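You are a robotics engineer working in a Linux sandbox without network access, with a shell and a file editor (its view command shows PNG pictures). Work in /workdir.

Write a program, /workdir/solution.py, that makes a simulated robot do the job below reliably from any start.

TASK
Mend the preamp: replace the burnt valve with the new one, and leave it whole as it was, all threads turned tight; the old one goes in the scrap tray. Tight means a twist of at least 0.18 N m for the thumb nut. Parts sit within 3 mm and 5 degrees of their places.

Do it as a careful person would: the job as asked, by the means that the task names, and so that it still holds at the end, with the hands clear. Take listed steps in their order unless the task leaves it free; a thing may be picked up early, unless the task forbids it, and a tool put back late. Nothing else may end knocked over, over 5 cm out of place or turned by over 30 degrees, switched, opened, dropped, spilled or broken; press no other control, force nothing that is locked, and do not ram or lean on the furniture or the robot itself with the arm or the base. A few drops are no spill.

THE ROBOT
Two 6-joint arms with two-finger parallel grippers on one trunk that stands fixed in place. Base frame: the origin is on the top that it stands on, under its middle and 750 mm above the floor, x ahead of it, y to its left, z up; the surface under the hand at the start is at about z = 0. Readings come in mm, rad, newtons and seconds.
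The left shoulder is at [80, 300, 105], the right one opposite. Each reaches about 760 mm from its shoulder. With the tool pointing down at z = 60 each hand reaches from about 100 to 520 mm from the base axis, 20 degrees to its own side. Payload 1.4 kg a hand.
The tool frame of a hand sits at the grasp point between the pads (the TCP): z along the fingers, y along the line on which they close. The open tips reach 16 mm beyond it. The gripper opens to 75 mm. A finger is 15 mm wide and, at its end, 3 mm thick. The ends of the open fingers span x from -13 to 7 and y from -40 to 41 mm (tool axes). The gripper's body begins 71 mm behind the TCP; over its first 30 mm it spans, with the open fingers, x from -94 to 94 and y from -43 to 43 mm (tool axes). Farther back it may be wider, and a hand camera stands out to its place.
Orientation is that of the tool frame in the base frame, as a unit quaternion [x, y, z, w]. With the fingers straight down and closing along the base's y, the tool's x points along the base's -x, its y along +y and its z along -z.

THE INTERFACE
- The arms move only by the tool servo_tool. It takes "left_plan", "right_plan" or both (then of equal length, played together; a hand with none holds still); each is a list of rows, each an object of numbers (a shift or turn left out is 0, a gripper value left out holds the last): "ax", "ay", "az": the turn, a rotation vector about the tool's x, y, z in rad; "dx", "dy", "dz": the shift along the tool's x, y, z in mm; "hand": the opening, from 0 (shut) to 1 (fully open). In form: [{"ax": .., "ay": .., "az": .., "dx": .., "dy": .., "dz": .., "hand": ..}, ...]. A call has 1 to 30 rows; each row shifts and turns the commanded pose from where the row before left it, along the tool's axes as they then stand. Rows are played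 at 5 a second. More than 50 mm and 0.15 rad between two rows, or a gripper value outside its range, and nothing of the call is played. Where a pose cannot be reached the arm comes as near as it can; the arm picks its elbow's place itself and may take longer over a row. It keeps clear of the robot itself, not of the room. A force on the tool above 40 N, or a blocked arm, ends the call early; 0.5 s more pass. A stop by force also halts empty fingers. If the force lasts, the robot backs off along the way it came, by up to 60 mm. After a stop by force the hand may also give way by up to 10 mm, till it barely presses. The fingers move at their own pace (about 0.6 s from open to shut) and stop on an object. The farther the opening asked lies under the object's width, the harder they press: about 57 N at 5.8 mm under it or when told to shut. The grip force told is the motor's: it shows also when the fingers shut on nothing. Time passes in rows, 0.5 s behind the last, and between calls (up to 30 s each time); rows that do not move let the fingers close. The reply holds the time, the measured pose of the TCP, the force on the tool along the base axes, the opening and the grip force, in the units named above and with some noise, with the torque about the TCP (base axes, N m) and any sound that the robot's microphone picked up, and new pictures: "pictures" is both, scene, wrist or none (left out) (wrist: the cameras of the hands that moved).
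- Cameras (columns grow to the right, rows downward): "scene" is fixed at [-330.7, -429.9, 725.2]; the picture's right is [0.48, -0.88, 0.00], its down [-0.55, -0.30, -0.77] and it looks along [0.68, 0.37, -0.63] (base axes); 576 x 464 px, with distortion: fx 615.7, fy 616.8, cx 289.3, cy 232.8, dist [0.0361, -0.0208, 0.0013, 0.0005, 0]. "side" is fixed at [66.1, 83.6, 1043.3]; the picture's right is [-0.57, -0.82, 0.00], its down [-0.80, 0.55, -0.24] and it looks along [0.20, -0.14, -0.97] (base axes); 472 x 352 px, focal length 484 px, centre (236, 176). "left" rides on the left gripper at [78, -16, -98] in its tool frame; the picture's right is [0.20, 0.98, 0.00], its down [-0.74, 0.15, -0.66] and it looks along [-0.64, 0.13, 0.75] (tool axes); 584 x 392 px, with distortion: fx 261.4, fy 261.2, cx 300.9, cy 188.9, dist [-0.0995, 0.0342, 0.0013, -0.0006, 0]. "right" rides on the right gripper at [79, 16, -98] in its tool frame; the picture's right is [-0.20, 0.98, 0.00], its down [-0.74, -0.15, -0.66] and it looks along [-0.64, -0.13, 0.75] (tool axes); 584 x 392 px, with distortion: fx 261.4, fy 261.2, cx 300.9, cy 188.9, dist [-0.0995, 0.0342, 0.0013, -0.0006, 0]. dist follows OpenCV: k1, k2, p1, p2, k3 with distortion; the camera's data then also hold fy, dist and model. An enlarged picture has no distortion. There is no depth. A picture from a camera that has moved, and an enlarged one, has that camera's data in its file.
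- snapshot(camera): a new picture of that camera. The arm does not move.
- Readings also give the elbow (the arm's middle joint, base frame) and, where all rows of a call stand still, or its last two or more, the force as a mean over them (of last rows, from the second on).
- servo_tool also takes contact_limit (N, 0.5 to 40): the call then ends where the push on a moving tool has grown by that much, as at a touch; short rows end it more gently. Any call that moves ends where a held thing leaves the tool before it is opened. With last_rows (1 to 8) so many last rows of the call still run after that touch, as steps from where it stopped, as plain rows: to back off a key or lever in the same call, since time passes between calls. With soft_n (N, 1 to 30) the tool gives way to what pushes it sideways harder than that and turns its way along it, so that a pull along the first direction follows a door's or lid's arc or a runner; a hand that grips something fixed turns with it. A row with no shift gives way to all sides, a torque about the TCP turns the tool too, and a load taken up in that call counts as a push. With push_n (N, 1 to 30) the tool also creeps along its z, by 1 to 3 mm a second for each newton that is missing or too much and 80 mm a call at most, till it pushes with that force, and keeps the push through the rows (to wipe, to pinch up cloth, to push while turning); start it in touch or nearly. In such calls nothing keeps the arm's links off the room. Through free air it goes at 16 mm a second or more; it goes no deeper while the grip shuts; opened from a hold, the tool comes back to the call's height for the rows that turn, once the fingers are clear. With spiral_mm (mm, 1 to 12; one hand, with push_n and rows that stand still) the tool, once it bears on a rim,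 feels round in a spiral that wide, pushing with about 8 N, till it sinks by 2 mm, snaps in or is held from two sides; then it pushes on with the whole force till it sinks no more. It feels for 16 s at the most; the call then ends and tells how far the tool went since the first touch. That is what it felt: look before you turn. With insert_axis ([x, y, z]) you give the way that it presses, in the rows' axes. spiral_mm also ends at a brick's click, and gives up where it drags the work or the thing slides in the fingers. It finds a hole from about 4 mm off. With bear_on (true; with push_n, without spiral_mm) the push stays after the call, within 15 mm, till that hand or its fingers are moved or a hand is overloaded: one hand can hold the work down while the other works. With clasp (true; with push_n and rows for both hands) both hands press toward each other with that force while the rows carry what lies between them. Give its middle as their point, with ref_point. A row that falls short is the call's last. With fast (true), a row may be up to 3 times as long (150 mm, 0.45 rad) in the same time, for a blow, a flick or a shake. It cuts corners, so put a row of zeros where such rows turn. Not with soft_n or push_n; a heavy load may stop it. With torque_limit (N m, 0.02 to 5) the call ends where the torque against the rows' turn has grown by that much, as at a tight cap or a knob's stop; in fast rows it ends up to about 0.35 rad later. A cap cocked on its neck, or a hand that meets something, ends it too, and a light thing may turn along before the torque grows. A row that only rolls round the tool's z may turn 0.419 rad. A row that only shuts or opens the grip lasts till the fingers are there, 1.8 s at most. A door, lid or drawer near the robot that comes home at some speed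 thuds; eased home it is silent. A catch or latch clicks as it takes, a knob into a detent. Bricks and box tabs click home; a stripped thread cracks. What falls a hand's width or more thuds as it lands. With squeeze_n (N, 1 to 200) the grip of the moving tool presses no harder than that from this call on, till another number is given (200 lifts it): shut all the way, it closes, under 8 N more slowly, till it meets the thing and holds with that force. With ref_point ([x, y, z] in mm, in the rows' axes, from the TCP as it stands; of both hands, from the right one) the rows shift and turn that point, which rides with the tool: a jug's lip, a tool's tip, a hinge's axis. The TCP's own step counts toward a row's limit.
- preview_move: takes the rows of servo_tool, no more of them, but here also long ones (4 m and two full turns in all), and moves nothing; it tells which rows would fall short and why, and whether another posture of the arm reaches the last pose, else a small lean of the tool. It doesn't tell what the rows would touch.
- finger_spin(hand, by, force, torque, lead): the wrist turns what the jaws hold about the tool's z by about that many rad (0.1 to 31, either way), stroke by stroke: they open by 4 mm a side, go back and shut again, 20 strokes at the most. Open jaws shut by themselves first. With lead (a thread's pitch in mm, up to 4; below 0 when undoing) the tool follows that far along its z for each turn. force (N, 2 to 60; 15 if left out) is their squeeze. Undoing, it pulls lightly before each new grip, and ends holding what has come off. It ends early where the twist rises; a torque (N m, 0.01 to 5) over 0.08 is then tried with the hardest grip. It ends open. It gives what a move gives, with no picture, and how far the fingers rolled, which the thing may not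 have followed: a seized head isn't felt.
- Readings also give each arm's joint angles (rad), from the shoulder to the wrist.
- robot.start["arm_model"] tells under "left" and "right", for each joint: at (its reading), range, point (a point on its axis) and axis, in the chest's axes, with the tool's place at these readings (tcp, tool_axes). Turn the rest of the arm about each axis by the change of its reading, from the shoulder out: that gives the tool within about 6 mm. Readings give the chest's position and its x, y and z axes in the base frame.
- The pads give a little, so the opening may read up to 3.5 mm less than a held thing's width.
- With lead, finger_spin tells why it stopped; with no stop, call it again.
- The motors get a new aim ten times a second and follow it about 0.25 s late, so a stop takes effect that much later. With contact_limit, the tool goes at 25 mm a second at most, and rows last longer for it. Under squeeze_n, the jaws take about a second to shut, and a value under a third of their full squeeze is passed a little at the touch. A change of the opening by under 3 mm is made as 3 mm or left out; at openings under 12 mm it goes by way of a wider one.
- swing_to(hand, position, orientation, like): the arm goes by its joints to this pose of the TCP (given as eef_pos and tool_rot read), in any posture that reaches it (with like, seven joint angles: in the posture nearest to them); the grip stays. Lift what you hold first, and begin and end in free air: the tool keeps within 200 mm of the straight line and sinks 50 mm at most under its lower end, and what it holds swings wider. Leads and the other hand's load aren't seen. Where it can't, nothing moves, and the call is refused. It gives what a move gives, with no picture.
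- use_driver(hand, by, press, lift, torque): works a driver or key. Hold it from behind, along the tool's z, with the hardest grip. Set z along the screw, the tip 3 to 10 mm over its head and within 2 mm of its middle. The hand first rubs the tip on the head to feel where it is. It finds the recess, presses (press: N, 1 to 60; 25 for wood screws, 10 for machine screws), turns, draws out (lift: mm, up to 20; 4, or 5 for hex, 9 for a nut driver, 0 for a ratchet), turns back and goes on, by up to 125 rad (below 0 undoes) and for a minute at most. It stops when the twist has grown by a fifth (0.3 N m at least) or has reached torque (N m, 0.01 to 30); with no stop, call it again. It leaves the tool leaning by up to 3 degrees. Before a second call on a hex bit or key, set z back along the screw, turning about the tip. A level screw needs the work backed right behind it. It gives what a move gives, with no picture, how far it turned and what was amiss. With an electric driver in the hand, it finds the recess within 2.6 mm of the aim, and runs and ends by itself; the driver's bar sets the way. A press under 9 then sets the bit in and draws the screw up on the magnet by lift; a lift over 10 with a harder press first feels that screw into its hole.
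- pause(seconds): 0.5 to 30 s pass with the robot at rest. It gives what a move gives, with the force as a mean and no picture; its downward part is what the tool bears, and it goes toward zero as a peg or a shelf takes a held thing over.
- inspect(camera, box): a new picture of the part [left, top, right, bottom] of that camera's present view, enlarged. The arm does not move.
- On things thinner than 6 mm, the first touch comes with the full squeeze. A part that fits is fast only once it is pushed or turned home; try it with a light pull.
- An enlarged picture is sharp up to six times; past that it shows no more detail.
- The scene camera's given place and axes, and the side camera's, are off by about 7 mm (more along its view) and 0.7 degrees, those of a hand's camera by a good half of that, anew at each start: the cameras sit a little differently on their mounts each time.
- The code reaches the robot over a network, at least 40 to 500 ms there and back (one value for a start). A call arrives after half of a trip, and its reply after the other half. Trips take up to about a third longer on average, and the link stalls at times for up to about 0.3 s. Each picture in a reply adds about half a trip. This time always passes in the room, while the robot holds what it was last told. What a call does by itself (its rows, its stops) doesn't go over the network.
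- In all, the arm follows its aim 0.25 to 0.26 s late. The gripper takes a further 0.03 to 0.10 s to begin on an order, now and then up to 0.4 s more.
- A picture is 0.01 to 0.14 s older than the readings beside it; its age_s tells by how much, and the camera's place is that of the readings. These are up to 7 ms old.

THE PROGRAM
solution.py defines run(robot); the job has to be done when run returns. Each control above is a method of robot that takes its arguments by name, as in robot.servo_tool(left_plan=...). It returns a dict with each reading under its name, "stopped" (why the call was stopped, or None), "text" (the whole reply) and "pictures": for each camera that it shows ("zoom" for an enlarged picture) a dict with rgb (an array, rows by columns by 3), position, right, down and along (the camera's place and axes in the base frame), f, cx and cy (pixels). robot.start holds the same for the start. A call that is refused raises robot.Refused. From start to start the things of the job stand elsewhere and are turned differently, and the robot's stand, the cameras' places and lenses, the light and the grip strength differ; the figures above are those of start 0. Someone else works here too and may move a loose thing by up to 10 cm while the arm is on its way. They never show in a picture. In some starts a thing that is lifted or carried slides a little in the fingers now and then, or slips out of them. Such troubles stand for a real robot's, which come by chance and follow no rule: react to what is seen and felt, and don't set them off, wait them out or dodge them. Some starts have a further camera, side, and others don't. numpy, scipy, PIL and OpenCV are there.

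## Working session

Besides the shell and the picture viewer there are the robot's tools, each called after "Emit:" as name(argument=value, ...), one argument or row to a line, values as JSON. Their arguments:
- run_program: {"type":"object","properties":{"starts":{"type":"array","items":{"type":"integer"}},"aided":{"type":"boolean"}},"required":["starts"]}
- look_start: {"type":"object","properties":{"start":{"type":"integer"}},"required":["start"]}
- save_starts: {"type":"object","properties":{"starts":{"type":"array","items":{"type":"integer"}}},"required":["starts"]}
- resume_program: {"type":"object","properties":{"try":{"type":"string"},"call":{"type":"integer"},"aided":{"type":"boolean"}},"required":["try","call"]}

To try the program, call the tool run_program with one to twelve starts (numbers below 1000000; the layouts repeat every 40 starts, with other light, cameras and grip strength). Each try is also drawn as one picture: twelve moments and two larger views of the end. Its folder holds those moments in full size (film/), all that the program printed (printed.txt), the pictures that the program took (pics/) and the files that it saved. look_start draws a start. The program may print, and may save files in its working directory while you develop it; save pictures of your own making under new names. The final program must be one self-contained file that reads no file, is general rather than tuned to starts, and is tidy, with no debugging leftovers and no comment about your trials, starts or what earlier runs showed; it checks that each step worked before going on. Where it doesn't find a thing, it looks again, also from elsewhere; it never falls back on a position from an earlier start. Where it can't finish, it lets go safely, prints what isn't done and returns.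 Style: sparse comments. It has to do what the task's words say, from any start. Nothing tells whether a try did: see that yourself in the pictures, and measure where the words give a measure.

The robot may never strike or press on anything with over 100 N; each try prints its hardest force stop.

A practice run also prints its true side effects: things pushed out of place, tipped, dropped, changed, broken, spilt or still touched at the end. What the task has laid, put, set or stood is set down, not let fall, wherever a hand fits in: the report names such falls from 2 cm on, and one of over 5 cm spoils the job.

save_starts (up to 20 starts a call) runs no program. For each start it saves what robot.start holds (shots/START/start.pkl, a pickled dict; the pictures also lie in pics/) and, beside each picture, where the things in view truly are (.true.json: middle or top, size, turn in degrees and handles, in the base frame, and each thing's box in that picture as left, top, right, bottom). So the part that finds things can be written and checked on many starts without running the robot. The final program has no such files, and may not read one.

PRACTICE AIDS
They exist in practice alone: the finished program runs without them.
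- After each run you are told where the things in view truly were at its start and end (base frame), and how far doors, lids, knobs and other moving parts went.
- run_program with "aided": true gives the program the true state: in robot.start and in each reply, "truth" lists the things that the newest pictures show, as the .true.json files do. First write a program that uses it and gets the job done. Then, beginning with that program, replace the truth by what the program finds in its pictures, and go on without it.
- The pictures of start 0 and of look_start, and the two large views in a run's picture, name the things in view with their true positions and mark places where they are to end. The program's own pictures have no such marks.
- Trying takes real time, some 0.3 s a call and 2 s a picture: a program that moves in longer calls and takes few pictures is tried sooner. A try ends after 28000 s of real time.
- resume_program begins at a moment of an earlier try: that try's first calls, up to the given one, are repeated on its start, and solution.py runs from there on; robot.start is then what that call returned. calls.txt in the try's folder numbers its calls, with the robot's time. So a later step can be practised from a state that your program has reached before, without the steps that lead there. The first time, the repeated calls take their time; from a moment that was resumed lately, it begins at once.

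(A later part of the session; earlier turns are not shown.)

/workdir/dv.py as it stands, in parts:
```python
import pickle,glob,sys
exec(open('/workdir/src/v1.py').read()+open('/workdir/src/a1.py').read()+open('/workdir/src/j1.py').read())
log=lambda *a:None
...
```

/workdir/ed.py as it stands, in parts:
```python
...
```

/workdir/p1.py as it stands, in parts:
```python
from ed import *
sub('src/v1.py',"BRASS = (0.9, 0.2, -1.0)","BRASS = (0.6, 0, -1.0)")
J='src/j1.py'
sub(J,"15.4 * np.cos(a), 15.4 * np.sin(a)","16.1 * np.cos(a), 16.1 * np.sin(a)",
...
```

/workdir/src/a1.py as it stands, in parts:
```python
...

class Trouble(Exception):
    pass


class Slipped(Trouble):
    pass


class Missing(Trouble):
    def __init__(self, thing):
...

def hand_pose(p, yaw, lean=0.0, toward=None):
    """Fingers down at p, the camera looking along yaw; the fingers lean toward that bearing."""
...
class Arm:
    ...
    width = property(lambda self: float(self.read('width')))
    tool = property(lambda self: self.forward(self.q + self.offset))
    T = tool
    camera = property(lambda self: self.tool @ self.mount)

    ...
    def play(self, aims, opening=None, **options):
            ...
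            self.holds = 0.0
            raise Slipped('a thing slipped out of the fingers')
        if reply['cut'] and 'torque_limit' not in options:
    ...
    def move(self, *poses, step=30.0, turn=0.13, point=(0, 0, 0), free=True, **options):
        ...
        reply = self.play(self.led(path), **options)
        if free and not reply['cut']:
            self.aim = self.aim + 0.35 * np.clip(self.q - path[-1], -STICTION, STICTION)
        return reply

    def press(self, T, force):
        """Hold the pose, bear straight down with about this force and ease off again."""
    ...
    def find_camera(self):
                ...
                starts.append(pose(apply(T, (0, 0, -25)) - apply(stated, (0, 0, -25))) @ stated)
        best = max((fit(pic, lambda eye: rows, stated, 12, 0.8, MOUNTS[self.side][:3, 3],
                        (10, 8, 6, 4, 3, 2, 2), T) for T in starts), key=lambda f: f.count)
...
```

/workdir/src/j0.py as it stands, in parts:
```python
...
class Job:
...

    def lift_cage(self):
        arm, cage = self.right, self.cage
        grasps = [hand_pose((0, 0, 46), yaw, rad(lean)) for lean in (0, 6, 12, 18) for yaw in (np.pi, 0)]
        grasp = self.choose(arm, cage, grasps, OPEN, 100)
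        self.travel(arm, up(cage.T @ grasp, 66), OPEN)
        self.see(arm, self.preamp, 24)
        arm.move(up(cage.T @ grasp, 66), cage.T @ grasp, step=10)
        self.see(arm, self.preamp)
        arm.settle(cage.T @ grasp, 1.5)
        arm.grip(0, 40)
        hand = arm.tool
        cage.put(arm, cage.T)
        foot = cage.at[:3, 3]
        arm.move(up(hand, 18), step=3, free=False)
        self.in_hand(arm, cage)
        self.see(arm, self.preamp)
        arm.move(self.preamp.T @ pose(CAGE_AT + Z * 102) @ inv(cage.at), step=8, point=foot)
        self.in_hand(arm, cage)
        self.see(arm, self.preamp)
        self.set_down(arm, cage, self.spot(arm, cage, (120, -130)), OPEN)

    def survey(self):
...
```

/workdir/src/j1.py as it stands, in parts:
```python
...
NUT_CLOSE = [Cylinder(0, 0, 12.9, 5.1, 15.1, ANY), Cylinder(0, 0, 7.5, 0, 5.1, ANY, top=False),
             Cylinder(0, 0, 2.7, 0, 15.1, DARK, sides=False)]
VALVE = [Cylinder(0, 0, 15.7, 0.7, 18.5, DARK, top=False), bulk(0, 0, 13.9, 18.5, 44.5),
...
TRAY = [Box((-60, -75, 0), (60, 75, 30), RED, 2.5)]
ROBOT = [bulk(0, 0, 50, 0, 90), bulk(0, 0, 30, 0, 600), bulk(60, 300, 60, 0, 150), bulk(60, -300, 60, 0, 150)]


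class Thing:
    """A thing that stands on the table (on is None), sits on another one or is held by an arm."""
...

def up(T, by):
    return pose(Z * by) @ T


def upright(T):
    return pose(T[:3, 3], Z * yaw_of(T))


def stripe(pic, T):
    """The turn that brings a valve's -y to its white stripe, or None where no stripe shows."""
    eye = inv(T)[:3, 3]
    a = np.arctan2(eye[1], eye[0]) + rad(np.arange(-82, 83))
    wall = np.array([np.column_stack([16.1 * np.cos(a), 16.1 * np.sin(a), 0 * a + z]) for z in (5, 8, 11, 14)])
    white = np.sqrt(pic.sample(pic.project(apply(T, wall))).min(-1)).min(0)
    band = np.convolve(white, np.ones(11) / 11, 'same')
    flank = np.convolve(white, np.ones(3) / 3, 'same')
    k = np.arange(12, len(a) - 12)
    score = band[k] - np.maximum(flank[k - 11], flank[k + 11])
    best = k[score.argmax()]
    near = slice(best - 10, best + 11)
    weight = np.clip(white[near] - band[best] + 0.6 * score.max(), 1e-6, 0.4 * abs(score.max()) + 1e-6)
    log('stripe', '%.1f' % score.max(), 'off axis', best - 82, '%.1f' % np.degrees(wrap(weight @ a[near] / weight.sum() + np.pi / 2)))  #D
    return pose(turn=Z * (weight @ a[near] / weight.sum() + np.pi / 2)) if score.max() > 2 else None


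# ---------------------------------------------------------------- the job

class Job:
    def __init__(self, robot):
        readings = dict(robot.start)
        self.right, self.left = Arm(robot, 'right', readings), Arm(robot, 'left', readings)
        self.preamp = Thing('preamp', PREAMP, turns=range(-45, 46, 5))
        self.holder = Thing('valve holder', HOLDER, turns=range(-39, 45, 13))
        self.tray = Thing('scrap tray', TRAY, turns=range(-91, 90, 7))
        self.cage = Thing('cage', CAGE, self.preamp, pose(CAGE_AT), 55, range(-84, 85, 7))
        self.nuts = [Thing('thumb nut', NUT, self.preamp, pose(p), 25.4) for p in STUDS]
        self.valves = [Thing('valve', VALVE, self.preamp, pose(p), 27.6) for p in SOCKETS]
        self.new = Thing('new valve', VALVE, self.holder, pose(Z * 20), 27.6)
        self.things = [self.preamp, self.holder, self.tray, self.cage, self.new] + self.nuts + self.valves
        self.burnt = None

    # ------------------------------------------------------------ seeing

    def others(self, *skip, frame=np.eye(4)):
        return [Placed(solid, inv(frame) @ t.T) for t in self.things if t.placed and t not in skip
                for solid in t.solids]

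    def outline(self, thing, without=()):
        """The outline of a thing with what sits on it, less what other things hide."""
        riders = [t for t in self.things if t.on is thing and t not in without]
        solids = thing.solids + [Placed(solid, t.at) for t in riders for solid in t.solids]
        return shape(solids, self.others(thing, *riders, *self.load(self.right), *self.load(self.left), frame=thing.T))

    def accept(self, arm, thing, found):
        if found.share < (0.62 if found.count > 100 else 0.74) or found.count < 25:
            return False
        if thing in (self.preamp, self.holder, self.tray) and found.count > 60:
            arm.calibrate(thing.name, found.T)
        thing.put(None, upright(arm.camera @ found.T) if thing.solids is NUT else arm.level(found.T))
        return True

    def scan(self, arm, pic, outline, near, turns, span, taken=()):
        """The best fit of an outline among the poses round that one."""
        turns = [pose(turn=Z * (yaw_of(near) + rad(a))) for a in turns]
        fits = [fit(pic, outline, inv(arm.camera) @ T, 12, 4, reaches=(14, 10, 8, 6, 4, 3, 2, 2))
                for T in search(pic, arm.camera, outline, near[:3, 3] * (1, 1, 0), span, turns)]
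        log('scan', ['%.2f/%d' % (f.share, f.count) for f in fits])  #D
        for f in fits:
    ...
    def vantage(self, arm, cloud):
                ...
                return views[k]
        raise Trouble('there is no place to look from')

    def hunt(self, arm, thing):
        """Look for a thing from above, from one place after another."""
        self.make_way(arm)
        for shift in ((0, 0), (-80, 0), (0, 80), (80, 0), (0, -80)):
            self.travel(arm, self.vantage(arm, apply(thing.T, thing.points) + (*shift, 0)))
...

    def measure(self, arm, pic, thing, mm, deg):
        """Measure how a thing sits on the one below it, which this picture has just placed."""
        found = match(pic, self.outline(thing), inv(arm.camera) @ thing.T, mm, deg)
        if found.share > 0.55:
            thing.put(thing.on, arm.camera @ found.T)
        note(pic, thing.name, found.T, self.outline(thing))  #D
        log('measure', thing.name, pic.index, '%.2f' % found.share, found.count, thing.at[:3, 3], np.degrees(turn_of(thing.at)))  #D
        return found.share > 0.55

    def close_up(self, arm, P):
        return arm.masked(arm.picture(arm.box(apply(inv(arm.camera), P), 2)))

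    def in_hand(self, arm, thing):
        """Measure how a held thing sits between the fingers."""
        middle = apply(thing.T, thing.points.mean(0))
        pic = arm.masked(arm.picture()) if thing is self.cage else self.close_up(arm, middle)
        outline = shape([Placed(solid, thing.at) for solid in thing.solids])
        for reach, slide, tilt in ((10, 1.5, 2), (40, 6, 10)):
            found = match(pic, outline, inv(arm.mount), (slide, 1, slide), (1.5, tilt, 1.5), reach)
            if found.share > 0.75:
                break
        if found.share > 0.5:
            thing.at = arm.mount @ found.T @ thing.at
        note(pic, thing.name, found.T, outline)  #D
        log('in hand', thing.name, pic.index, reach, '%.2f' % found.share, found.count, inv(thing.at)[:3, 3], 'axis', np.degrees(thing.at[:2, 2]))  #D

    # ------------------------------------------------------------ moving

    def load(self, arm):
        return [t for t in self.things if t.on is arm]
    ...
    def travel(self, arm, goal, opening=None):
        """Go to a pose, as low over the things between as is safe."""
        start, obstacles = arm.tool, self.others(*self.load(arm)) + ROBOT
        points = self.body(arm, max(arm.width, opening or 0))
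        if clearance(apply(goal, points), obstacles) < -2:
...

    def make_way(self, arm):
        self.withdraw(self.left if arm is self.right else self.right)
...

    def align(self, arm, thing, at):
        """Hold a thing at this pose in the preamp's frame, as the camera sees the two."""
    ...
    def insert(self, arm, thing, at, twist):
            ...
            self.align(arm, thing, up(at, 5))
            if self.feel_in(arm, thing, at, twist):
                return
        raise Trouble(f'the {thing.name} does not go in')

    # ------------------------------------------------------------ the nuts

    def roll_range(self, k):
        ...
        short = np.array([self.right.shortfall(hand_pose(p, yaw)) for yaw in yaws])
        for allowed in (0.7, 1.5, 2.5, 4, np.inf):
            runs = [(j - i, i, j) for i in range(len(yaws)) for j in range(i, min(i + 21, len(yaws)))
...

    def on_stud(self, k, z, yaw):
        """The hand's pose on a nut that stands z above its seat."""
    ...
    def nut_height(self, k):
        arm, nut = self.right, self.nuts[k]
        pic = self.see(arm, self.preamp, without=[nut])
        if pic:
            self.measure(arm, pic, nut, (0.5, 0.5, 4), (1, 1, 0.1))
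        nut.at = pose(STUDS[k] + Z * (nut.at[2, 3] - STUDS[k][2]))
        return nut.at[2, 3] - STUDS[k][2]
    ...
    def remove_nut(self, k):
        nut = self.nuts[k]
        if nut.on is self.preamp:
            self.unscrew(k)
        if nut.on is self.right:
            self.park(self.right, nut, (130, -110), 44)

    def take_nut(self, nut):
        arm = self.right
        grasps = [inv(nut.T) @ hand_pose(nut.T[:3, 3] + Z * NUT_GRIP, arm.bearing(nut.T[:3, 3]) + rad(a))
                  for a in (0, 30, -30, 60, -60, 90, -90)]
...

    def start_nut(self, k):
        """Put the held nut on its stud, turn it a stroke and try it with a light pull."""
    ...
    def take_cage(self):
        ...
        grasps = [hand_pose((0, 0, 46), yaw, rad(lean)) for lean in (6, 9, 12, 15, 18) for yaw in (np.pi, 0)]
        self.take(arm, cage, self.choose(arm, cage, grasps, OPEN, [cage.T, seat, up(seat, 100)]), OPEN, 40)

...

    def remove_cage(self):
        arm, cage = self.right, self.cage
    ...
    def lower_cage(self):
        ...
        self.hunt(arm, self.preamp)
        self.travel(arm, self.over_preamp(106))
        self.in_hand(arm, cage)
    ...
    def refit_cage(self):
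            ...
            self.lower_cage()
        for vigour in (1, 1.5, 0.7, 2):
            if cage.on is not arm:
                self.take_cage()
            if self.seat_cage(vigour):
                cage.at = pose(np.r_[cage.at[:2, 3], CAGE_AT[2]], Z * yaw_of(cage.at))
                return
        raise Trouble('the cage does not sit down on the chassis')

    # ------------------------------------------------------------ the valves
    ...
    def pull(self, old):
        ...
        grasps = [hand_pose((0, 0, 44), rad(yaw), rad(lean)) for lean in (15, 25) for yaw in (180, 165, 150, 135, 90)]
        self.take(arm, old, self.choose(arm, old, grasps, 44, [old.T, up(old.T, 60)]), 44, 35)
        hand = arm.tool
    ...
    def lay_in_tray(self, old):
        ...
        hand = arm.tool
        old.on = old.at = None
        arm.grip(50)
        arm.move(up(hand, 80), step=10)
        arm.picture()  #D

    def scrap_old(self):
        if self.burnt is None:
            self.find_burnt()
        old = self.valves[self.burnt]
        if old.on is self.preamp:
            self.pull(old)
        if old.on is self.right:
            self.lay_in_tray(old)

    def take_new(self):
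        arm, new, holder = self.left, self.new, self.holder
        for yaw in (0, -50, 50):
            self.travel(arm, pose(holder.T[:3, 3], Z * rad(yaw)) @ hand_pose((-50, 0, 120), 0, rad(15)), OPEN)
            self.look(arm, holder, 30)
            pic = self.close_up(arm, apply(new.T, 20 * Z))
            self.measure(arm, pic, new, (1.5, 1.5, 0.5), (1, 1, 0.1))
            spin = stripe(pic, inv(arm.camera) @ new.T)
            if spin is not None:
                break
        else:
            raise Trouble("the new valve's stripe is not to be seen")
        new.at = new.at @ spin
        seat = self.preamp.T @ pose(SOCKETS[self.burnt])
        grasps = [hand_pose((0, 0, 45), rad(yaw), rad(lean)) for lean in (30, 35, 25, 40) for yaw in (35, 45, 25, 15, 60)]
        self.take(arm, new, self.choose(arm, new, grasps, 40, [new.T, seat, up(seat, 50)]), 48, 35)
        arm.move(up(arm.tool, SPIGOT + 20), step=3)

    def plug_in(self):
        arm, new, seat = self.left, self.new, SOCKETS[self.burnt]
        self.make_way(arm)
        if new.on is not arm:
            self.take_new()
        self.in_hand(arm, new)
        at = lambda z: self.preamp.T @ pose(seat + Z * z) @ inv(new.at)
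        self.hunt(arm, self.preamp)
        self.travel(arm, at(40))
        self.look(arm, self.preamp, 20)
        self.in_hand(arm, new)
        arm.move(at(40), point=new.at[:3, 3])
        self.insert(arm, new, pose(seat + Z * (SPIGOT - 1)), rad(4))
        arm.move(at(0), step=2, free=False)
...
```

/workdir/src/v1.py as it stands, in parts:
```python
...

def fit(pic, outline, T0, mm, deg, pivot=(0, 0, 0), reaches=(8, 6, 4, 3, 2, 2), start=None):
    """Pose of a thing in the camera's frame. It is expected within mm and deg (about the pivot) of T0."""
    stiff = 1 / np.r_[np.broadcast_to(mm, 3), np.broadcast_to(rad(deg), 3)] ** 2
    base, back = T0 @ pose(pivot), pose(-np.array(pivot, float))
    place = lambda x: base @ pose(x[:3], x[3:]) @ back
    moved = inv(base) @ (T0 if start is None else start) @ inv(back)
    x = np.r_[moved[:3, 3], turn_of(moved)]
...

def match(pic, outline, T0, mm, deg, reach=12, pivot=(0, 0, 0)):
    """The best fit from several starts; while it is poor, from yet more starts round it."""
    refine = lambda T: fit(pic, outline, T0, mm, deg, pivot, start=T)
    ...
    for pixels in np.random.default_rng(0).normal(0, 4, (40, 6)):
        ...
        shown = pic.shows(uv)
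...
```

```bash
cd /workdir && cp src/j1.py src/j1_mid.py && cat > edit1.py <<'E'
from ed import *
sub('src/v1.py',
"def fit(pic, outline, T0, mm, deg, pivot=(0, 0, 0), reaches=(8, 6, 4, 3, 2, 2), start=None):\n    \"\"\"Pose of a thing in the camera's frame. It is expected within mm and deg (about the pivot) of T0.\"\"\"",
"def fit(pic, outline, T0, mm, deg, pivot=np.eye(4), reaches=(8, 6, 4, 3, 2, 2), start=None):\n    \"\"\"Pose of a thing in the camera's frame. It is expected within mm and deg (in the pivot's frame) of T0.\"\"\"",
"base, back = T0 @ pose(pivot), pose(-np.array(pivot, float))","base, back = T0 @ pivot, inv(pivot)",
"moved = inv(base) @ (T0 if start is None else start) @ inv(back)","moved = inv(base) @ (T0 if start is None else start) @ pivot",
"def match(pic, outline, T0, mm, deg, reach=12, pivot=(0, 0, 0)):","def match(pic, outline, T0, mm, deg, reach=12, pivot=np.eye(4), start=None):",
"    best = max(map(refine, [T0] + shifted(pic, outline, T0, reach, 2 + reach // 20)), key=lambda f: f.count)",
"    start = T0 if start is None else start\n    best = max(map(refine, [start] + shifted(pic, outline, start, reach, 2 + reach // 20)), key=lambda f: f.count)",
"0.3 * len(rows))\n","0.3 * len(rows) + 1e-6)\n")
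sub('src/v1.py',"def match(pic, outline, T0, mm, deg, reach=12, pivot=np.eye(4), start=None):","def match(pic, outline, T0, mm, deg, reach=12, pivot=np.eye(4)):",
"    start = T0 if start is None else start\n    best = max(map(refine, [start] + shifted(pic, outline, start, reach,","    best = max(map(refine, [T0] + shifted(pic, outline, T0, reach,")
between('src/a1.py',"class Trouble(Exception):","def hand_pose",'''class Trouble(Exception):
    """A step has gone wrong and may be tried again."""


class Stuck(Exception):
    """The job cannot be finished."""


''')
sub('src/a1.py',"raise Slipped(","raise Trouble(",
"12, 0.8, MOUNTS[self.side][:3, 3],","12, 0.8, pose(MOUNTS[self.side][:3, 3]),",
"    tool = property(lambda self: self.forward(self.q + self.offset))\n    T = tool\n","    tool = T = property(lambda self: self.forward(self.q + self.offset))\n",
"""        if free and not reply['cut']:
""","""        if free and not reply['cut']:
            log('miss %.1f' % norm((self.forward(path[-1] + self.offset) - self.tool)[:3, 3]))  #D
            if norm((self.forward(path[-1] + self.offset) - self.tool)[:3, 3]) > 25:
                raise Trouble(f'the {self.side} hand is held up by something')
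""")
J='src/j1.py'
sub(J,"Cylinder(0, 0, 2.7, 0, 15.1, DARK, sides=False)","Cylinder(0, 0, 3.05, 0, 15.1, DARK, sides=False)",
"bulk(60, -300, 60, 0, 150)]\n","bulk(60, -300, 60, 0, 150)]\nTABLE = [Box((-900, -900, -40), (900, 900, 0), ANY)]\nLEVELS = (0, 36, 114)\n")
between(J,"class Thing:","def stripe(",'''def up(T, by):
    return pose(Z * by) @ T


def upright(T):
    return pose(T[:3, 3], Z * yaw_of(T))


class Thing:
    """A thing that is loose (on is None), sits on another one or is held by an arm."""

    def __init__(self, name, solids, on=None, at=None, turns=()):
        self.name, self.solids, self.on, self.at, self.turns = name, solids, on, at, turns
        self.points = np.vstack([solid.points() for solid in solids])
        self.lost = False

    T = property(lambda self: self.at if self.on is None else self.on.T @ self.at)
    placed = property(lambda self: self.at is not None and (not isinstance(self.on, Thing) or self.on.placed))
    heights = property(lambda self: apply(self.T, self.points)[:, 2])

    def put(self, on, T):
        self.on, self.at = on, T if on is None else inv(on.T) @ T

    def grounded(self, T):
        return up(T, -apply(T, self.points)[:, 2].min())


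class Part(Thing):
    """A thing that the hands carry. It is parked near its berth, by a hand that leans no more than steepest."""
    width, opening, squeeze, berth, steepest = 55, OPEN, 40, (170, 40), 40

    def setting(self):
        """The pose of the hand that sets the held part down on the origin, as nearly upright as it can."""
        lean = np.clip(np.arctan2(-self.at[0, 2], -self.at[2, 2]), -rad(self.steepest), rad(self.steepest))
        T = hand_pose((0, 0, 0), 0, lean) @ self.at
        T[:3, 3] = 0
        return self.grounded(upright(T) if T[2, 2] > 0.98 else T) @ inv(self.at)

    def over(self, hand, gap):
        return up(hand, self.heights.max() + TIP + gap - hand[2, 3])


class Round(Part):
    """A small round part that can come to lie at any of its tilts. The fingers hold it by its waist."""

    def rests(self, step):
        """The ways it lies on a level top, with its waist over the origin."""
        return [self.grounded(pose(turn=Z * rad(yaw)) @ pose(turn=Y * rad(tilt)) @ pose(-self.waist))
                for tilt in self.tilts for yaw in range(0, 360, step if tilt % 180 else 360)]

    def pivot(self, T):
        """The level frame at its waist, in its own frame, when it lies like T."""
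        return inv(T) @ pose(apply(T, self.waist))

    def holds(self, arm):
        """The grasps for it as it lies; first those that point the hand most nearly along its axis."""
        waist, axis = apply(self.T, self.waist), self.T[:3, 2]
        if abs(axis[2]) > 0.9:
            yaws = arm.bearing(waist) + rad(sorted(range(-135, 136, 15), key=lambda a: abs(a + 45)))
        else:
            yaws = np.arctan2(axis[1], axis[0]) + np.array([0, np.pi])
        hands = [hand_pose(waist, yaw, rad(lean)) @ pose(-9 * Z) for yaw in yaws for lean in (0, 20, -20, 40, -40)]
        hands = [up(T, max(0, self.heights.min() + 1 - apply(T, arm.points(0))[:, 2].min())) for T in hands]
        return sorted((inv(self.T) @ T for T in hands), key=lambda grasp: round(grasp[2, 2], 2))


class Nut(Round):
    width, opening, squeeze, berth, steepest = 25.4, 44, 200, (130, -110), 42
    waist, tilts, details, zoom = 10 * Z, (0, 59, 90, 180), NUT_CLOSE, 3


class Valve(Round):
    width, opening, squeeze, berth, steepest = 27.6, 46, 35, (260, 60), 58
    waist, tilts, details, zoom = 33 * Z, (0, 94), VALVE_CLOSE, 2


''')
between(J,"class Job:","    def measure(",'''class Job:
    def __init__(self, robot):
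        readings = dict(robot.start)
        self.right, self.left = Arm(robot, 'right', readings), Arm(robot, 'left', readings)
        self.preamp = Thing('preamp', PREAMP, turns=range(-45, 46, 5))
        self.holder = Thing('valve holder', HOLDER, turns=range(-39, 45, 13))
        self.tray = Thing('scrap tray', TRAY, turns=range(-91, 90, 7))
        self.cage = Part('cage', CAGE, self.preamp, pose(CAGE_AT), range(-84, 85, 7))
        self.nuts = [Nut('thumb nut', NUT, self.preamp, pose(p)) for p in STUDS]
        self.valves = [Valve('valve', VALVE, self.preamp, pose(p)) for p in SOCKETS]
        self.new = Valve('new valve', VALVE, self.holder, pose(Z * 20))
        self.things = [self.preamp, self.holder, self.tray, self.cage, self.new] + self.nuts + self.valves
        self.burnt, self.busy = None, self.left

    # ------------------------------------------------------------ seeing

    def others(self, *skip, frame=np.eye(4)):
        return [Placed(solid, inv(frame) @ t.T) for t in self.things if t.placed and not t.lost and t not in skip
                for solid in t.solids]

    def outline(self, thing, without=()):
        """The outline of a thing with what sits on it, less what other things hide."""
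        riders = [t for t in self.things if t.on is thing and t not in without]
        solids = thing.solids + [Placed(solid, t.at) for t in riders for solid in t.solids]
        return shape(solids, self.others(thing, self.tray, *riders, *self.load(self.busy), frame=thing.T))

    def accept(self, arm, thing, found):
        if found.share < 0.72 or found.count < 25:
            return False
        if not isinstance(thing, Part) and found.count > 60:
            arm.calibrate(thing.name, found.T)
        thing.put(None, arm.level(found.T))
        return True

    def accept_round(self, arm, thing, found, T):
        """Take over the place and bearing of a fit that began at T."""
        seen, pivot = arm.camera @ found.T, thing.pivot(T)
        twins = [apply(t.T, t.waist) for t in self.things if t is not thing and t.solids is thing.solids]
        if found.share < 0.62 or found.count < 25 or min(norm(apply(seen, thing.waist) - p) for p in twins) < 20:
            return False
        thing.put(None, upright(seen @ pivot) @ inv(pivot))
        return True

    def scan(self, arm, pic, outline, near, turns, tiles):
        """The best fit of an outline among the poses on the table round that one."""
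        poses = [pose(near[:3, 3] * (1, 1, 0), Z * (yaw_of(near) + rad(a))) for a in turns]
        differ = lambda T, U: norm((T - U)[:3, 3]) > 15 or abs(wrap(yaw_of(T) - yaw_of(U))) > 0.2
        fits = [fit(pic, outline, inv(arm.camera) @ T, 12, 4, reaches=(14, 10, 8, 6, 4, 3, 2, 2))
                for T in distinct(search(pic, arm.camera, outline, poses, tiles), 6, differ)]
        log('scan', ['%.2f/%d' % (f.share, f.count) for f in fits])  #D
        best = max(fits, key=lambda f: f.count * f.share)
        return best if best.share > 0.85 else match(pic, outline, best.T, 12, 4)

    def see(self, arm, thing, reach=12, without=()):
        """Measure a thing near where it is believed to stand; returns the picture if it is there."""
        pic = arm.masked(arm.picture(), self.load(arm))
        T0, outline = inv(arm.camera) @ thing.T, self.outline(thing, without)
        if isinstance(thing, Round):
            swing = 0.1 if abs(thing.T[2, 2]) > 0.9 else 10
            found = match(pic, outline, T0, (15, 15, 3), (1, 1, swing), reach, thing.pivot(thing.T))
            good = self.accept_round(arm, thing, found, thing.T)
        else:
            found = match(pic, outline, T0, 10, 4, reach, pose(inv(T0)[:3, 3]))
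            good = self.accept(arm, thing, found)
            if not good:
                log('poor', '%.2f' % found.share, found.count)  #D
                found = self.scan(arm, pic, outline, thing.T, [a for a in thing.turns if abs(a) < 8], 1)
                good = found.count > 45 and self.accept(arm, thing, found)
        note(pic, thing.name, found.T, outline)  #D
        log('see', thing.name, arm.side, pic.index, '%.2f' % found.share, found.count, thing.T[:3, 3], '%.2f' % np.degrees(yaw_of(thing.T)), 'tool in it', (inv(thing.T) @ arm.tool)[:3, 3], 'off', np.degrees(arm.offset))  #D
        return pic if good else None

    def look(self, arm, thing, reach=12, without=()):
        pic = self.see(arm, thing, reach, without)
        if not pic:
            thing.lost = True
            raise Trouble(f'the {thing.name} is not where it was')
        return pic

    def seek(self, arm, thing, near):
        """Search the present view for a large thing on the table, round this pose."""
        pic = arm.masked(arm.picture(), self.load(arm))
        outline = shape(thing.solids + [Placed(solid, t.at) for t in self.things if t.on is thing for solid in t.solids])
        found = self.scan(arm, pic, outline, near, thing.turns, 3)
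        good = self.accept(arm, thing, found)
        note(pic, thing.name, found.T, outline)  #D
        log('seek', thing.name, arm.side, pic.index, '%.2f' % found.share, found.count, good and thing.T[:3, 3], good and np.degrees(yaw_of(thing.T)), 'off', np.degrees(arm.offset))  #D
        return good

    def identify(self, arm, thing, p):
        """Look closely along the line of sight to p for a round part, in every way that it can lie."""
        pic, camera = self.close_up(arm, p, thing.zoom), arm.camera
        eye, outline, fits = camera[:3, 3], shape(thing.details), []
        for T in (up(rest, level) for rest in thing.rests(10 * thing.zoom) for level in LEVELS):
            sight = (p - eye) * (apply(T, thing.waist) - eye)[2] / (p - eye)[2]
            T = search(pic, camera, outline, [pose((eye + sight) * (1, 1, 0)) @ T], 1, 3.0)[0]
            fits.append((fit(pic, outline, inv(camera) @ T, 15, (4, 4, 10), thing.pivot(T), (10, 8, 6, 4, 3, 2, 2)), T))
        found, T = max(fits, key=lambda f: f[0].count * f[0].share)
        note(pic, thing.name, found.T, outline)  #D
        log('identify', thing.name, pic.index, '%.2f' % found.share, found.count, apply(camera @ found.T, thing.waist), 'tilt %.0f' % np.degrees(np.arccos(np.clip(T[2, 2], -1, 1))), 'next', max('%.2f/%d' % (f.share, f.count) for f, U in fits if U[:3, 2] @ T[:3, 2] < 0.7))  #D
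        return self.accept_round(arm, thing, found, T)

    def seek_round(self, arm, thing, near):
        """Search the present view for a round part, on the table or on top of something."""
        pic = self.see(arm, self.preamp, 24) or arm.masked(arm.picture(), self.load(arm))
        ray = lambda T: unit(apply(T, thing.waist) - arm.camera[:3, 3])
        poses = [pose((*near[:2, 3], level)) @ T for T in thing.rests(20 * thing.zoom) for level in LEVELS]
        twins = [ray(t.T) for t in self.things if t is not thing and t.solids is thing.solids]
        poses = (T for T in search(pic, arm.camera, shape(thing.solids), poses, 5, 4.0)
                 if all(norm(ray(T) - twin) > 0.06 for twin in twins))
        return any(self.identify(arm, thing, apply(T, thing.waist))
                   for T in distinct(poses, 5, lambda T, U: norm(ray(T) - ray(U)) > 0.1))

    def seek_cage(self, arm, cage, near):
        """Search the present view for the cage, on the table or fallen back over the valves."""
        was, pic = cage.T, self.see(arm, self.preamp, 24)
        for z in (0, 15, 35, 60) if pic else ():
            cage.put(self.preamp, self.preamp.T @ pose(CAGE_AT + Z * z))
            if self.measure(arm, pic, cage, 8, 6) > 0.8:
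                return True
        cage.put(None, was)
        return self.seek(arm, cage, near)

    def vantage(self, arm, thing, cloud):
        """A pose of the hand, high over everything, from which its camera has a good view of these points."""
        blind, body = arm.masked(arm.lens, self.load(arm)), self.body(arm, arm.width)
        height = max(165, 140 + body[:, 2].max())
        views = np.array([hand_pose((x, y, height), arm.bearing((x, y, 0)) + rad(yaw), rad(lean))
                          for x in range(110, 391, 35) for y in np.arange(-420, 100, 40) * arm.mirror[1]
                          for yaw in range(-60, 61, 20) for lean in (5, 20)])
        cameras = views @ arm.mount
        eyes, clouds = np.broadcast_arrays(cameras[:, None, :3, 3], cloud)
        P = (clouds - eyes) @ cameras[:, :3, :3]
        shown = blind.shows(blind.project(P), 15) & (P[..., 2] > 50)
        if isinstance(thing, Round):
            shown &= ~blocked(clouds, eyes, self.others(thing, self.tray, *self.load(arm)))
        merits = (shown * np.minimum(unit(eyes - clouds)[..., 2], 0.75)).mean(1)
        merits -= [norm((view - arm.tool)[:3, 3]) / 1200 + norm(turn_of(inv(view) @ arm.tool)) / 25 for view in views]
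        for k in np.argsort(merits)[::-1]:
            if clearance(apply(views[k], body), ROBOT) > 30 and arm.shortfall(views[k]) < 2:
                log('vantage', views[k][:3, 3], np.degrees(yaw_of(views[k] @ pose(turn=Y * np.pi))), merits[k])  #D
                return views[k]
        raise Trouble('there is no place to look from')

    def hunt(self, arm, thing):
        """Look for a thing from above, from one place after another; returns whether it is found."""
        seek, cloud = self.seek_cage if thing is self.cage else self.seek, thing.points
        last = upright(thing.T) if isinstance(thing, Part) else thing.T
        if isinstance(thing, Round):
            seek, cloud = self.seek_round, np.mgrid[-45:46:15, -45:46:15, 10:47:36].reshape(3, -1).T
        for x, y in ((0, 0), (-80, 0), (0, 80), (80, 0), (0, -80), (-110, 110), (110, 110), (110, -110), (-110, -110)):
            near = pose((x, y, -last[2, 3])) @ last
            self.travel(arm, self.vantage(arm, thing, apply(near, cloud)))
            if seek(arm, thing, near):
                thing.lost = False
                return True
        return False

    def find(self, arm, thing):
        if not self.hunt(arm, thing):
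            raise Stuck(f'the {thing.name} cannot be found')

''')
between(J,"    def measure(","    # ------------------------------------------------------------ moving",'''    def measure(self, arm, pic, thing, mm, deg):
        """Measure how a thing sits on the one below it, which this picture has just placed."""
        found = match(pic, self.outline(thing), inv(arm.camera) @ thing.T, mm, deg)
        if found.share > 0.55:
            thing.put(thing.on, arm.camera @ found.T)
        note(pic, thing.name, found.T, self.outline(thing))  #D
        log('measure', thing.name, pic.index, '%.2f' % found.share, found.count, thing.at[:3, 3], np.degrees(turn_of(thing.at)))  #D
        return found.share

    def close_up(self, arm, P, zoom=2):
        return arm.masked(arm.picture(arm.box(apply(inv(arm.camera), P), zoom)))

    def in_hand(self, arm, thing):
        """Measure how a held thing sits between the fingers; it may have slid."""
        middle = apply(thing.T, thing.points.mean(0))
        pic = arm.masked(arm.picture()) if thing is self.cage else self.close_up(arm, middle)
        outline = shape([Placed(solid, thing.at) for solid in thing.solids])
        found = match(pic, outline, inv(arm.mount), (1.5, 1, 1.5), (1.5, 2, 1.5), 10)
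        reach = 10  #D
        if found.share < 0.75:
            slid = match(pic, outline, inv(arm.mount), (6, 1, 6), (1.5, 10, 1.5), 64)
            found = slid if slid.share > max(0.66, found.share) else found
            reach = 64 if found is slid else 11  #D
        if found.share > 0.5:
            thing.at = arm.mount @ found.T @ thing.at
        note(pic, thing.name, found.T, outline)  #D
        log('in hand', thing.name, pic.index, reach, '%.2f' % found.share, found.count, inv(thing.at)[:3, 3], 'axis', np.degrees(thing.at[:2, 2]))  #D

''')
sub(J,'''        """Go to a pose, as low over the things between as is safe."""
        start, obstacles = arm.tool, self.others(*self.load(arm)) + ROBOT
''','''        """Go to a pose, as low over the things between as is safe, once the other arm is out of the way."""
        if arm is not self.busy:
            self.withdraw(self.busy)
            self.busy = arm
        start, obstacles = arm.tool, self.others(*self.load(arm)) + ROBOT + TABLE
''')
between(J,"    def make_way(","    def align(",'''    def choose(self, arm, thing, grasps, places=()):
        """The grasp, in the thing's frame, that the arm reaches best here and at those places, with room for the hand."""
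        obstacles, points = self.others(thing) + ROBOT, arm.points(thing.opening)

        def cost(T, grasp):
            P = apply(T @ grasp, points)
            P[:, 2] = np.maximum(P[:, 2], apply(T, thing.points)[:, 2].min() + 10)
            return arm.shortfall(T @ grasp) + max(0, 9 - clearance(P, obstacles))

        costs = np.array([[cost(T, grasp) for T in (thing.T, *places)] for grasp in grasps])
        best = np.argmin(costs.sum(1) + 0.1 * np.arange(len(grasps)))
        log('choose', best, costs[best].round(1))  #D
        return grasps[best] if costs[best].max() < 10 else None

    def take(self, arm, thing, grasp):
        """Come down on a thing from above and shut the fingers on it."""
        base = thing.on or thing
        if grasp is None:
            base.lost = True
            raise Trouble(f'the hand cannot get at the {thing.name}')
        self.travel(arm, thing.over(thing.T @ grasp, 22), thing.opening)
        self.look(arm, base, 24)
        arm.move(thing.over(thing.T @ grasp, 22))
        arm.move(thing.T @ grasp, step=8)
        self.see(arm, base)
        arm.settle(thing.T @ grasp, 1.2)
        arm.grip(0, thing.squeeze)
        if abs(arm.width - thing.width) > 4:
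            base.lost = True
            raise Trouble(f'the {thing.name} does not come between the fingers')
        arm.holds = thing.width
        thing.put(arm, thing.T)
        self.in_hand(arm, thing)

    def release(self, arm, thing, on, opening):
        """Ease the push, open the fingers and go up clear of the thing."""
        hand = arm.tool
        arm.move(hand, free=False)
        thing.put(on, upright(thing.T) if thing.T[2, 2] > 0.9 else thing.T)
        arm.grip(opening)
        arm.move(thing.over(hand, 14), step=8)

    def spot(self, arm, thing, roll):
        """A free place on the table for the held thing, with room for the open hand, rolled by about so much."""
        obstacles, points = self.others(thing) + ROBOT, self.body(arm, thing.opening)[::2]
        hand = thing.setting()
        places = [(pose((x, y, 0), Z * (arm.bearing((x, y, 0)) + rad(a))), abs(a - roll))
                  for x in range(90, 345, 15) for y in np.arange(-210, 150, 15) * arm.mirror[1] for a in range(-60, 61, 30)]
        gaps = clearance(np.array([apply(T @ hand, points) for T, _ in places]), obstacles)
        costs = [norm(T[:2, 3] - thing.berth) + 0.3 * a - 8 * min(gap, 32) for (T, a), gap in zip(places, gaps)]
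        for k in np.argsort(costs):
            if gaps[k] > 8 and all(arm.shortfall(up(places[k][0] @ hand, z)) < 0.5 for z in (-15, 45)):
                log('spot', thing.name, places[k][0][:2, 3], np.degrees(yaw_of(places[k][0])), 'gap', gaps[k])  #D
                return places[k][0]
        raise Trouble(f'there is no free place for the {thing.name}')

    def park(self, arm, thing, roll=0):
        """Set the held thing down on the table."""
        place = self.spot(arm, thing, roll)
        self.travel(arm, up(place @ thing.setting(), 24))
        self.in_hand(arm, thing)
        hand = place @ thing.setting()
        arm.move(up(hand, 8), step=6)
        for depth in (7, 15):
            arm.move(up(hand, -depth), step=2.5, free=False)
            if arm.tool[2, 3] > hand[2, 3] - depth + 3.5:
                break
        self.release(arm, thing, None, thing.opening)
        self.see(arm, thing)

    def set_afresh(self, thing):
        """Take a round part as it lies and set it down in the open, turned, and nearer to upright if it isn't."""
        arm = self.right if thing.T[1, 3] < 0 else self.left

        def step():
            if thing.on is not arm:
                self.take(arm, thing, self.choose(arm, thing, thing.holds(arm)))
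                arm.move(up(arm.tool, 30), step=5)
            self.park(arm, thing, 60)

        self.attempt(step)
        self.find(arm, thing)
        tru(arm, camera=arm.side)  #D

    def fetch(self, arm, thing, choice):
        """Lift a round part by the grasp that choice gives; while it gives none, set the part down afresh."""
        for _ in range(6):
            grasp = choice() if thing.T[2, 2] > 0.9 else None
            if grasp is not None:
                self.take(arm, thing, grasp)
                return arm.move(up(arm.tool, SPIGOT + 20), step=4)
            self.set_afresh(thing)
        raise Stuck(f'the {thing.name} cannot be stood up')

    def from_above(self, arm, thing, z, lean):
        """The best grasp on a round part that stands upright, at any roll of the hand."""
        p = apply(thing.T, Z * z)
        hands = [hand_pose(p, arm.bearing(p) + rad(a), rad(lean)) for a in sorted(range(-90, 91, 15), key=abs)]
        return self.choose(arm, thing, [inv(thing.T) @ hand for hand in hands])

''')
sub(J,'''            if self.feel_in(arm, thing, at, twist):
                return
''','''            if self.feel_in(arm, thing, at, twist):
                return
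        self.back_off(arm)
        self.park(arm, thing)
''')
between(J,"        for allowed in (0.7","    def on_stud(",'''        _, i, j = max((j - i - 1.2 * short[i:j + 1].max() ** 2, i, j)
                      for i in range(len(yaws)) for j in range(i + 6, min(i + 21, len(yaws))))
        log('range', np.degrees(yaws[[i, j]]), short[i:j + 1].max())  #D
        return yaws[i], yaws[j]

''')
between(J,"        if nut.on is self.right:\n            self.park(self.right, nut, (130","    def start_nut(",'''        if nut.on is self.right:
            self.park(self.right, nut)
        elif nut.heights.min() > 15:
            self.set_afresh(nut)

''')
sub(J,'''        nut = self.nuts[k]
        if nut.on is None:
            self.take_nut(nut)
        if nut.on is self.right:
''','''        arm, nut = self.right, self.nuts[k]
        if nut.on is None:
            self.fetch(arm, nut, lambda: self.from_above(arm, nut, NUT_GRIP, 0))
        if nut.on is arm:
''',
"self.take(arm, cage, self.choose(arm, cage, grasps, OPEN, [cage.T, seat, up(seat, 100)]), OPEN, 40)",
"self.take(arm, cage, self.choose(arm, cage, grasps, [seat, up(seat, 100)]))")
between(J,"    def remove_cage(","        self.travel(arm, self.over_preamp(106))",'''    def lift_cage(self):
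        arm, cage = self.right, self.cage
        over_valves = cage.on is self.preamp
        self.take_cage()
        arm.move(up(arm.tool, 18), step=3, free=False)
        if over_valves:
            self.in_hand(arm, cage)
            self.see(arm, self.preamp)
            arm.move(self.over_preamp(102), step=8, point=cage.at[:3, 3])
            self.in_hand(arm, cage)

    def remove_cage(self):
        if self.cage.on is self.preamp:
            self.lift_cage()
        if self.cage.on is self.right:
            self.park(self.right, self.cage)

    def lower_cage(self):
        arm, cage = self.right, self.cage
        self.find(arm, self.preamp)
''')
between(J,"        self.make_way(arm)\n        if cage.on is None:","            if self.seat_cage(vigour):",'''        for vigour in (1, 1.5, 0.7, 2):
            if cage.on is self.preamp and norm(cage.at[:3, 3] - CAGE_AT) < 8:
                self.take_cage()
            else:
                if cage.on is not arm:
                    self.lift_cage()
                self.lower_cage()
''')
sub(J,"self.take(arm, old, self.choose(arm, old, grasps, 44, [old.T, up(old.T, 60)]), 44, 35)","self.take(arm, old, self.choose(arm, old, grasps, [up(old.T, 60)]))",
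'''        old.on = old.at = None
        arm.grip(50)
        arm.move(up(hand, 80), step=10)
        arm.picture()  #D
''','''        old.put(None, floor() @ old.grounded(pose(turn=Y * rad(94)) @ pose((0, 0, -SPIGOT - 9))))
        arm.grip(50)
        arm.move(up(hand, 80), step=10)

    def in_tray(self, old):
        return old.on is None and TRAY[0].gap(apply(inv(self.tray.T) @ old.T, old.waist)) < 0
''')
between(J,"    def scrap_old(",None,'''    def scrap_old(self):
        if self.burnt is None:
            self.find_burnt()
        arm, old = self.right, self.valves[self.burnt]
        if old.on is self.preamp:
            self.pull(old)
        elif old.on is None and not self.in_tray(old):
            self.fetch(arm, old, lambda: self.from_above(arm, old, 44, 15))
        if old.on is arm:
            self.lay_in_tray(old)
            if not (self.see(arm, old, 30) or self.hunt(arm, old)):
                print('The burnt valve was laid in the tray, but it is not to be seen there.')
        if not self.in_tray(old):
            raise Trouble('the burnt valve is not in the tray')

    def keyed_grasp(self):
        """A grasp on the new valve with which the hand can offer it to the socket, the right way round."""
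        arm, new = self.left, self.new
        for yaw in (0, -50, 50, -100):
            view = pose(new.T[:3, 3], Z * rad(yaw)) @ hand_pose((-50, 0, 100), 0, rad(15))
            if arm.shortfall(view) > 5 or clearance(apply(view, arm.points(OPEN)), self.others() + ROBOT) < 10:
                continue
            self.travel(arm, view, OPEN)
            self.look(arm, new.on or new, 30)
            pic = self.close_up(arm, apply(new.T, 20 * Z))
            self.measure(arm, pic, new, (1.5, 1.5, 0.5), (1, 1, 0.1))
            spin = stripe(pic, inv(arm.camera) @ new.T)
            if spin is not None:
                new.at = new.at @ spin
                seat = self.preamp.T @ pose(SOCKETS[self.burnt])
                grasps = [hand_pose((0, 0, 45), rad(yaw), rad(lean))
                          for lean in (30, 35, 25, 40) for yaw in (35, 45, 25, 15, 60)]
                return self.choose(arm, new, grasps, [seat, up(seat, 50)])
        return None

    def push_home(self):
        """Offer the held valve to its socket and push it in; returns whether it was heard to snap in."""
        arm, new, seat = self.left, self.new, SOCKETS[self.burnt]
        at = lambda z: self.preamp.T @ pose(seat + Z * z) @ inv(new.at)
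        self.in_hand(arm, new)
        self.find(arm, self.preamp)
        self.travel(arm, pose(70 * unit((arm.pivots[0] - at(0)[:3, 3]) * (1, 1, 0))) @ at(100))
        self.see(arm, self.preamp, 24)
        self.travel(arm, at(40))
        self.look(arm, self.preamp, 20)
        self.in_hand(arm, new)
        arm.move(at(40), point=new.at[:3, 3])
        self.insert(arm, new, pose(seat + Z * (SPIGOT - 1)), rad(4))
        arm.move(at(0), step=2, free=False)
        for force in (25, 29, 33, 36):
            self.see(arm, self.preamp)
            sound = arm.press(at(0), force)['text']
            if 'snap' in sound or 'click' in sound:
                return True
        self.see(arm, self.preamp)
        self.in_hand(arm, new)
        log('push', force, (inv(self.preamp.T) @ new.T)[:3, 3], np.degrees(turn_of(inv(self.preamp.T) @ new.T)))  #D
        if (inv(self.preamp.T) @ new.T)[2, 3] > seat[2] + 3:
            raise Trouble('the new valve does not go home')
        return False

    def plug_in(self):
        arm, new, seat = self.left, self.new, SOCKETS[self.burnt]
        snapped = False
        if new.on not in (arm, self.preamp):
            self.fetch(arm, new, self.keyed_grasp)
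        if new.on is arm:
            snapped = self.push_home()
            self.release(arm, new, self.preamp, 40)
        self.look(arm, self.preamp, without=[new])
        seen = self.measure(arm, self.close_up(arm, apply(new.T, 20 * Z)), new, (0.5, 0.5, 5), (2, 2, 0.1)) > 0.6
        if not (new.at[2, 3] < seat[2] + 4 if seen else snapped):
            new.put(None, new.T)
            new.lost = True
            raise Trouble('the new valve does not sit in its socket')
        new.at = pose(seat)

    # ------------------------------------------------------------ the whole

    def survey(self):
        right, left = self.right, self.left
        for arm in (right, left):
            arm.find_camera()
            arm.move(up(arm.tool, 160 - arm.tool[2, 3]), hand_pose(np.array([260, -300, 165]) * arm.mirror, 0))
        left.move(hand_pose((215, 205, 160), rad(-10)))
        right.move(hand_pose((200, -200, 168), rad(20)))
        for arm, thing, p in ((right, self.preamp, (270, -160, 0)), (right, self.tray, (290, -380, 0)),
                              (left, self.holder, (290, 190, 0))):
            thing.at = pose(p, Z * rad(-90))
            if not self.seek(arm, thing, thing.T):
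                self.find(arm, thing)
        self.travel(left, pose(self.holder.T[:3, 3]) @ hand_pose((-30, 80, 150), rad(-45), rad(15)))
        self.see(left, self.holder, 30)

    def back_off(self, arm):
        """Go straight up, clear of everything."""
        arm.move(arm.tool, free=False)
        if not arm.holds:
            arm.grip(max(44, min(OPEN, arm.width + 18)))
        lowest = apply(arm.tool, self.body(arm, arm.width))[:, 2].min()
        arm.move(up(arm.tool, np.clip(140 - lowest, 1, 140)), step=8)

    def recover(self):
        """Get clear and find whatever has slipped out of the fingers or is not where it was."""
        arm = self.busy
        for thing in () if arm.holds else self.load(arm):
            log('SLIP', thing.name, thing.T[:3, 3])  #D
            thing.put(None, thing.grounded(thing.T))
            thing.lost = True
        self.back_off(arm)
        tru(arm, camera=arm.side)  #D
        for thing in self.things:
            if thing.lost:
                self.find(arm, thing)

    def attempt(self, step, *details):
        """Do a step; after a trouble, get clear, look again and go on from where things stand."""
        for again in range(7):
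            try:
                if again:
                    self.recover()
                return step(*details)
            except Trouble as trouble:
                log('TROUBLE', repr(trouble))  #D
                why = str(trouble)
        raise Stuck(why)

    def finish(self):
        """Set down what is held and take the hand away."""
        arm = self.busy
        for thing in self.load(arm) if arm.holds else ():
            self.park(arm, thing)
        self.withdraw(arm)
''')
E
python3 edit1.py && grep -n "make_way\|Missing\|Slipped\|\.top\b" src/j1.py src/a1.py
```

```text
(no output)
```

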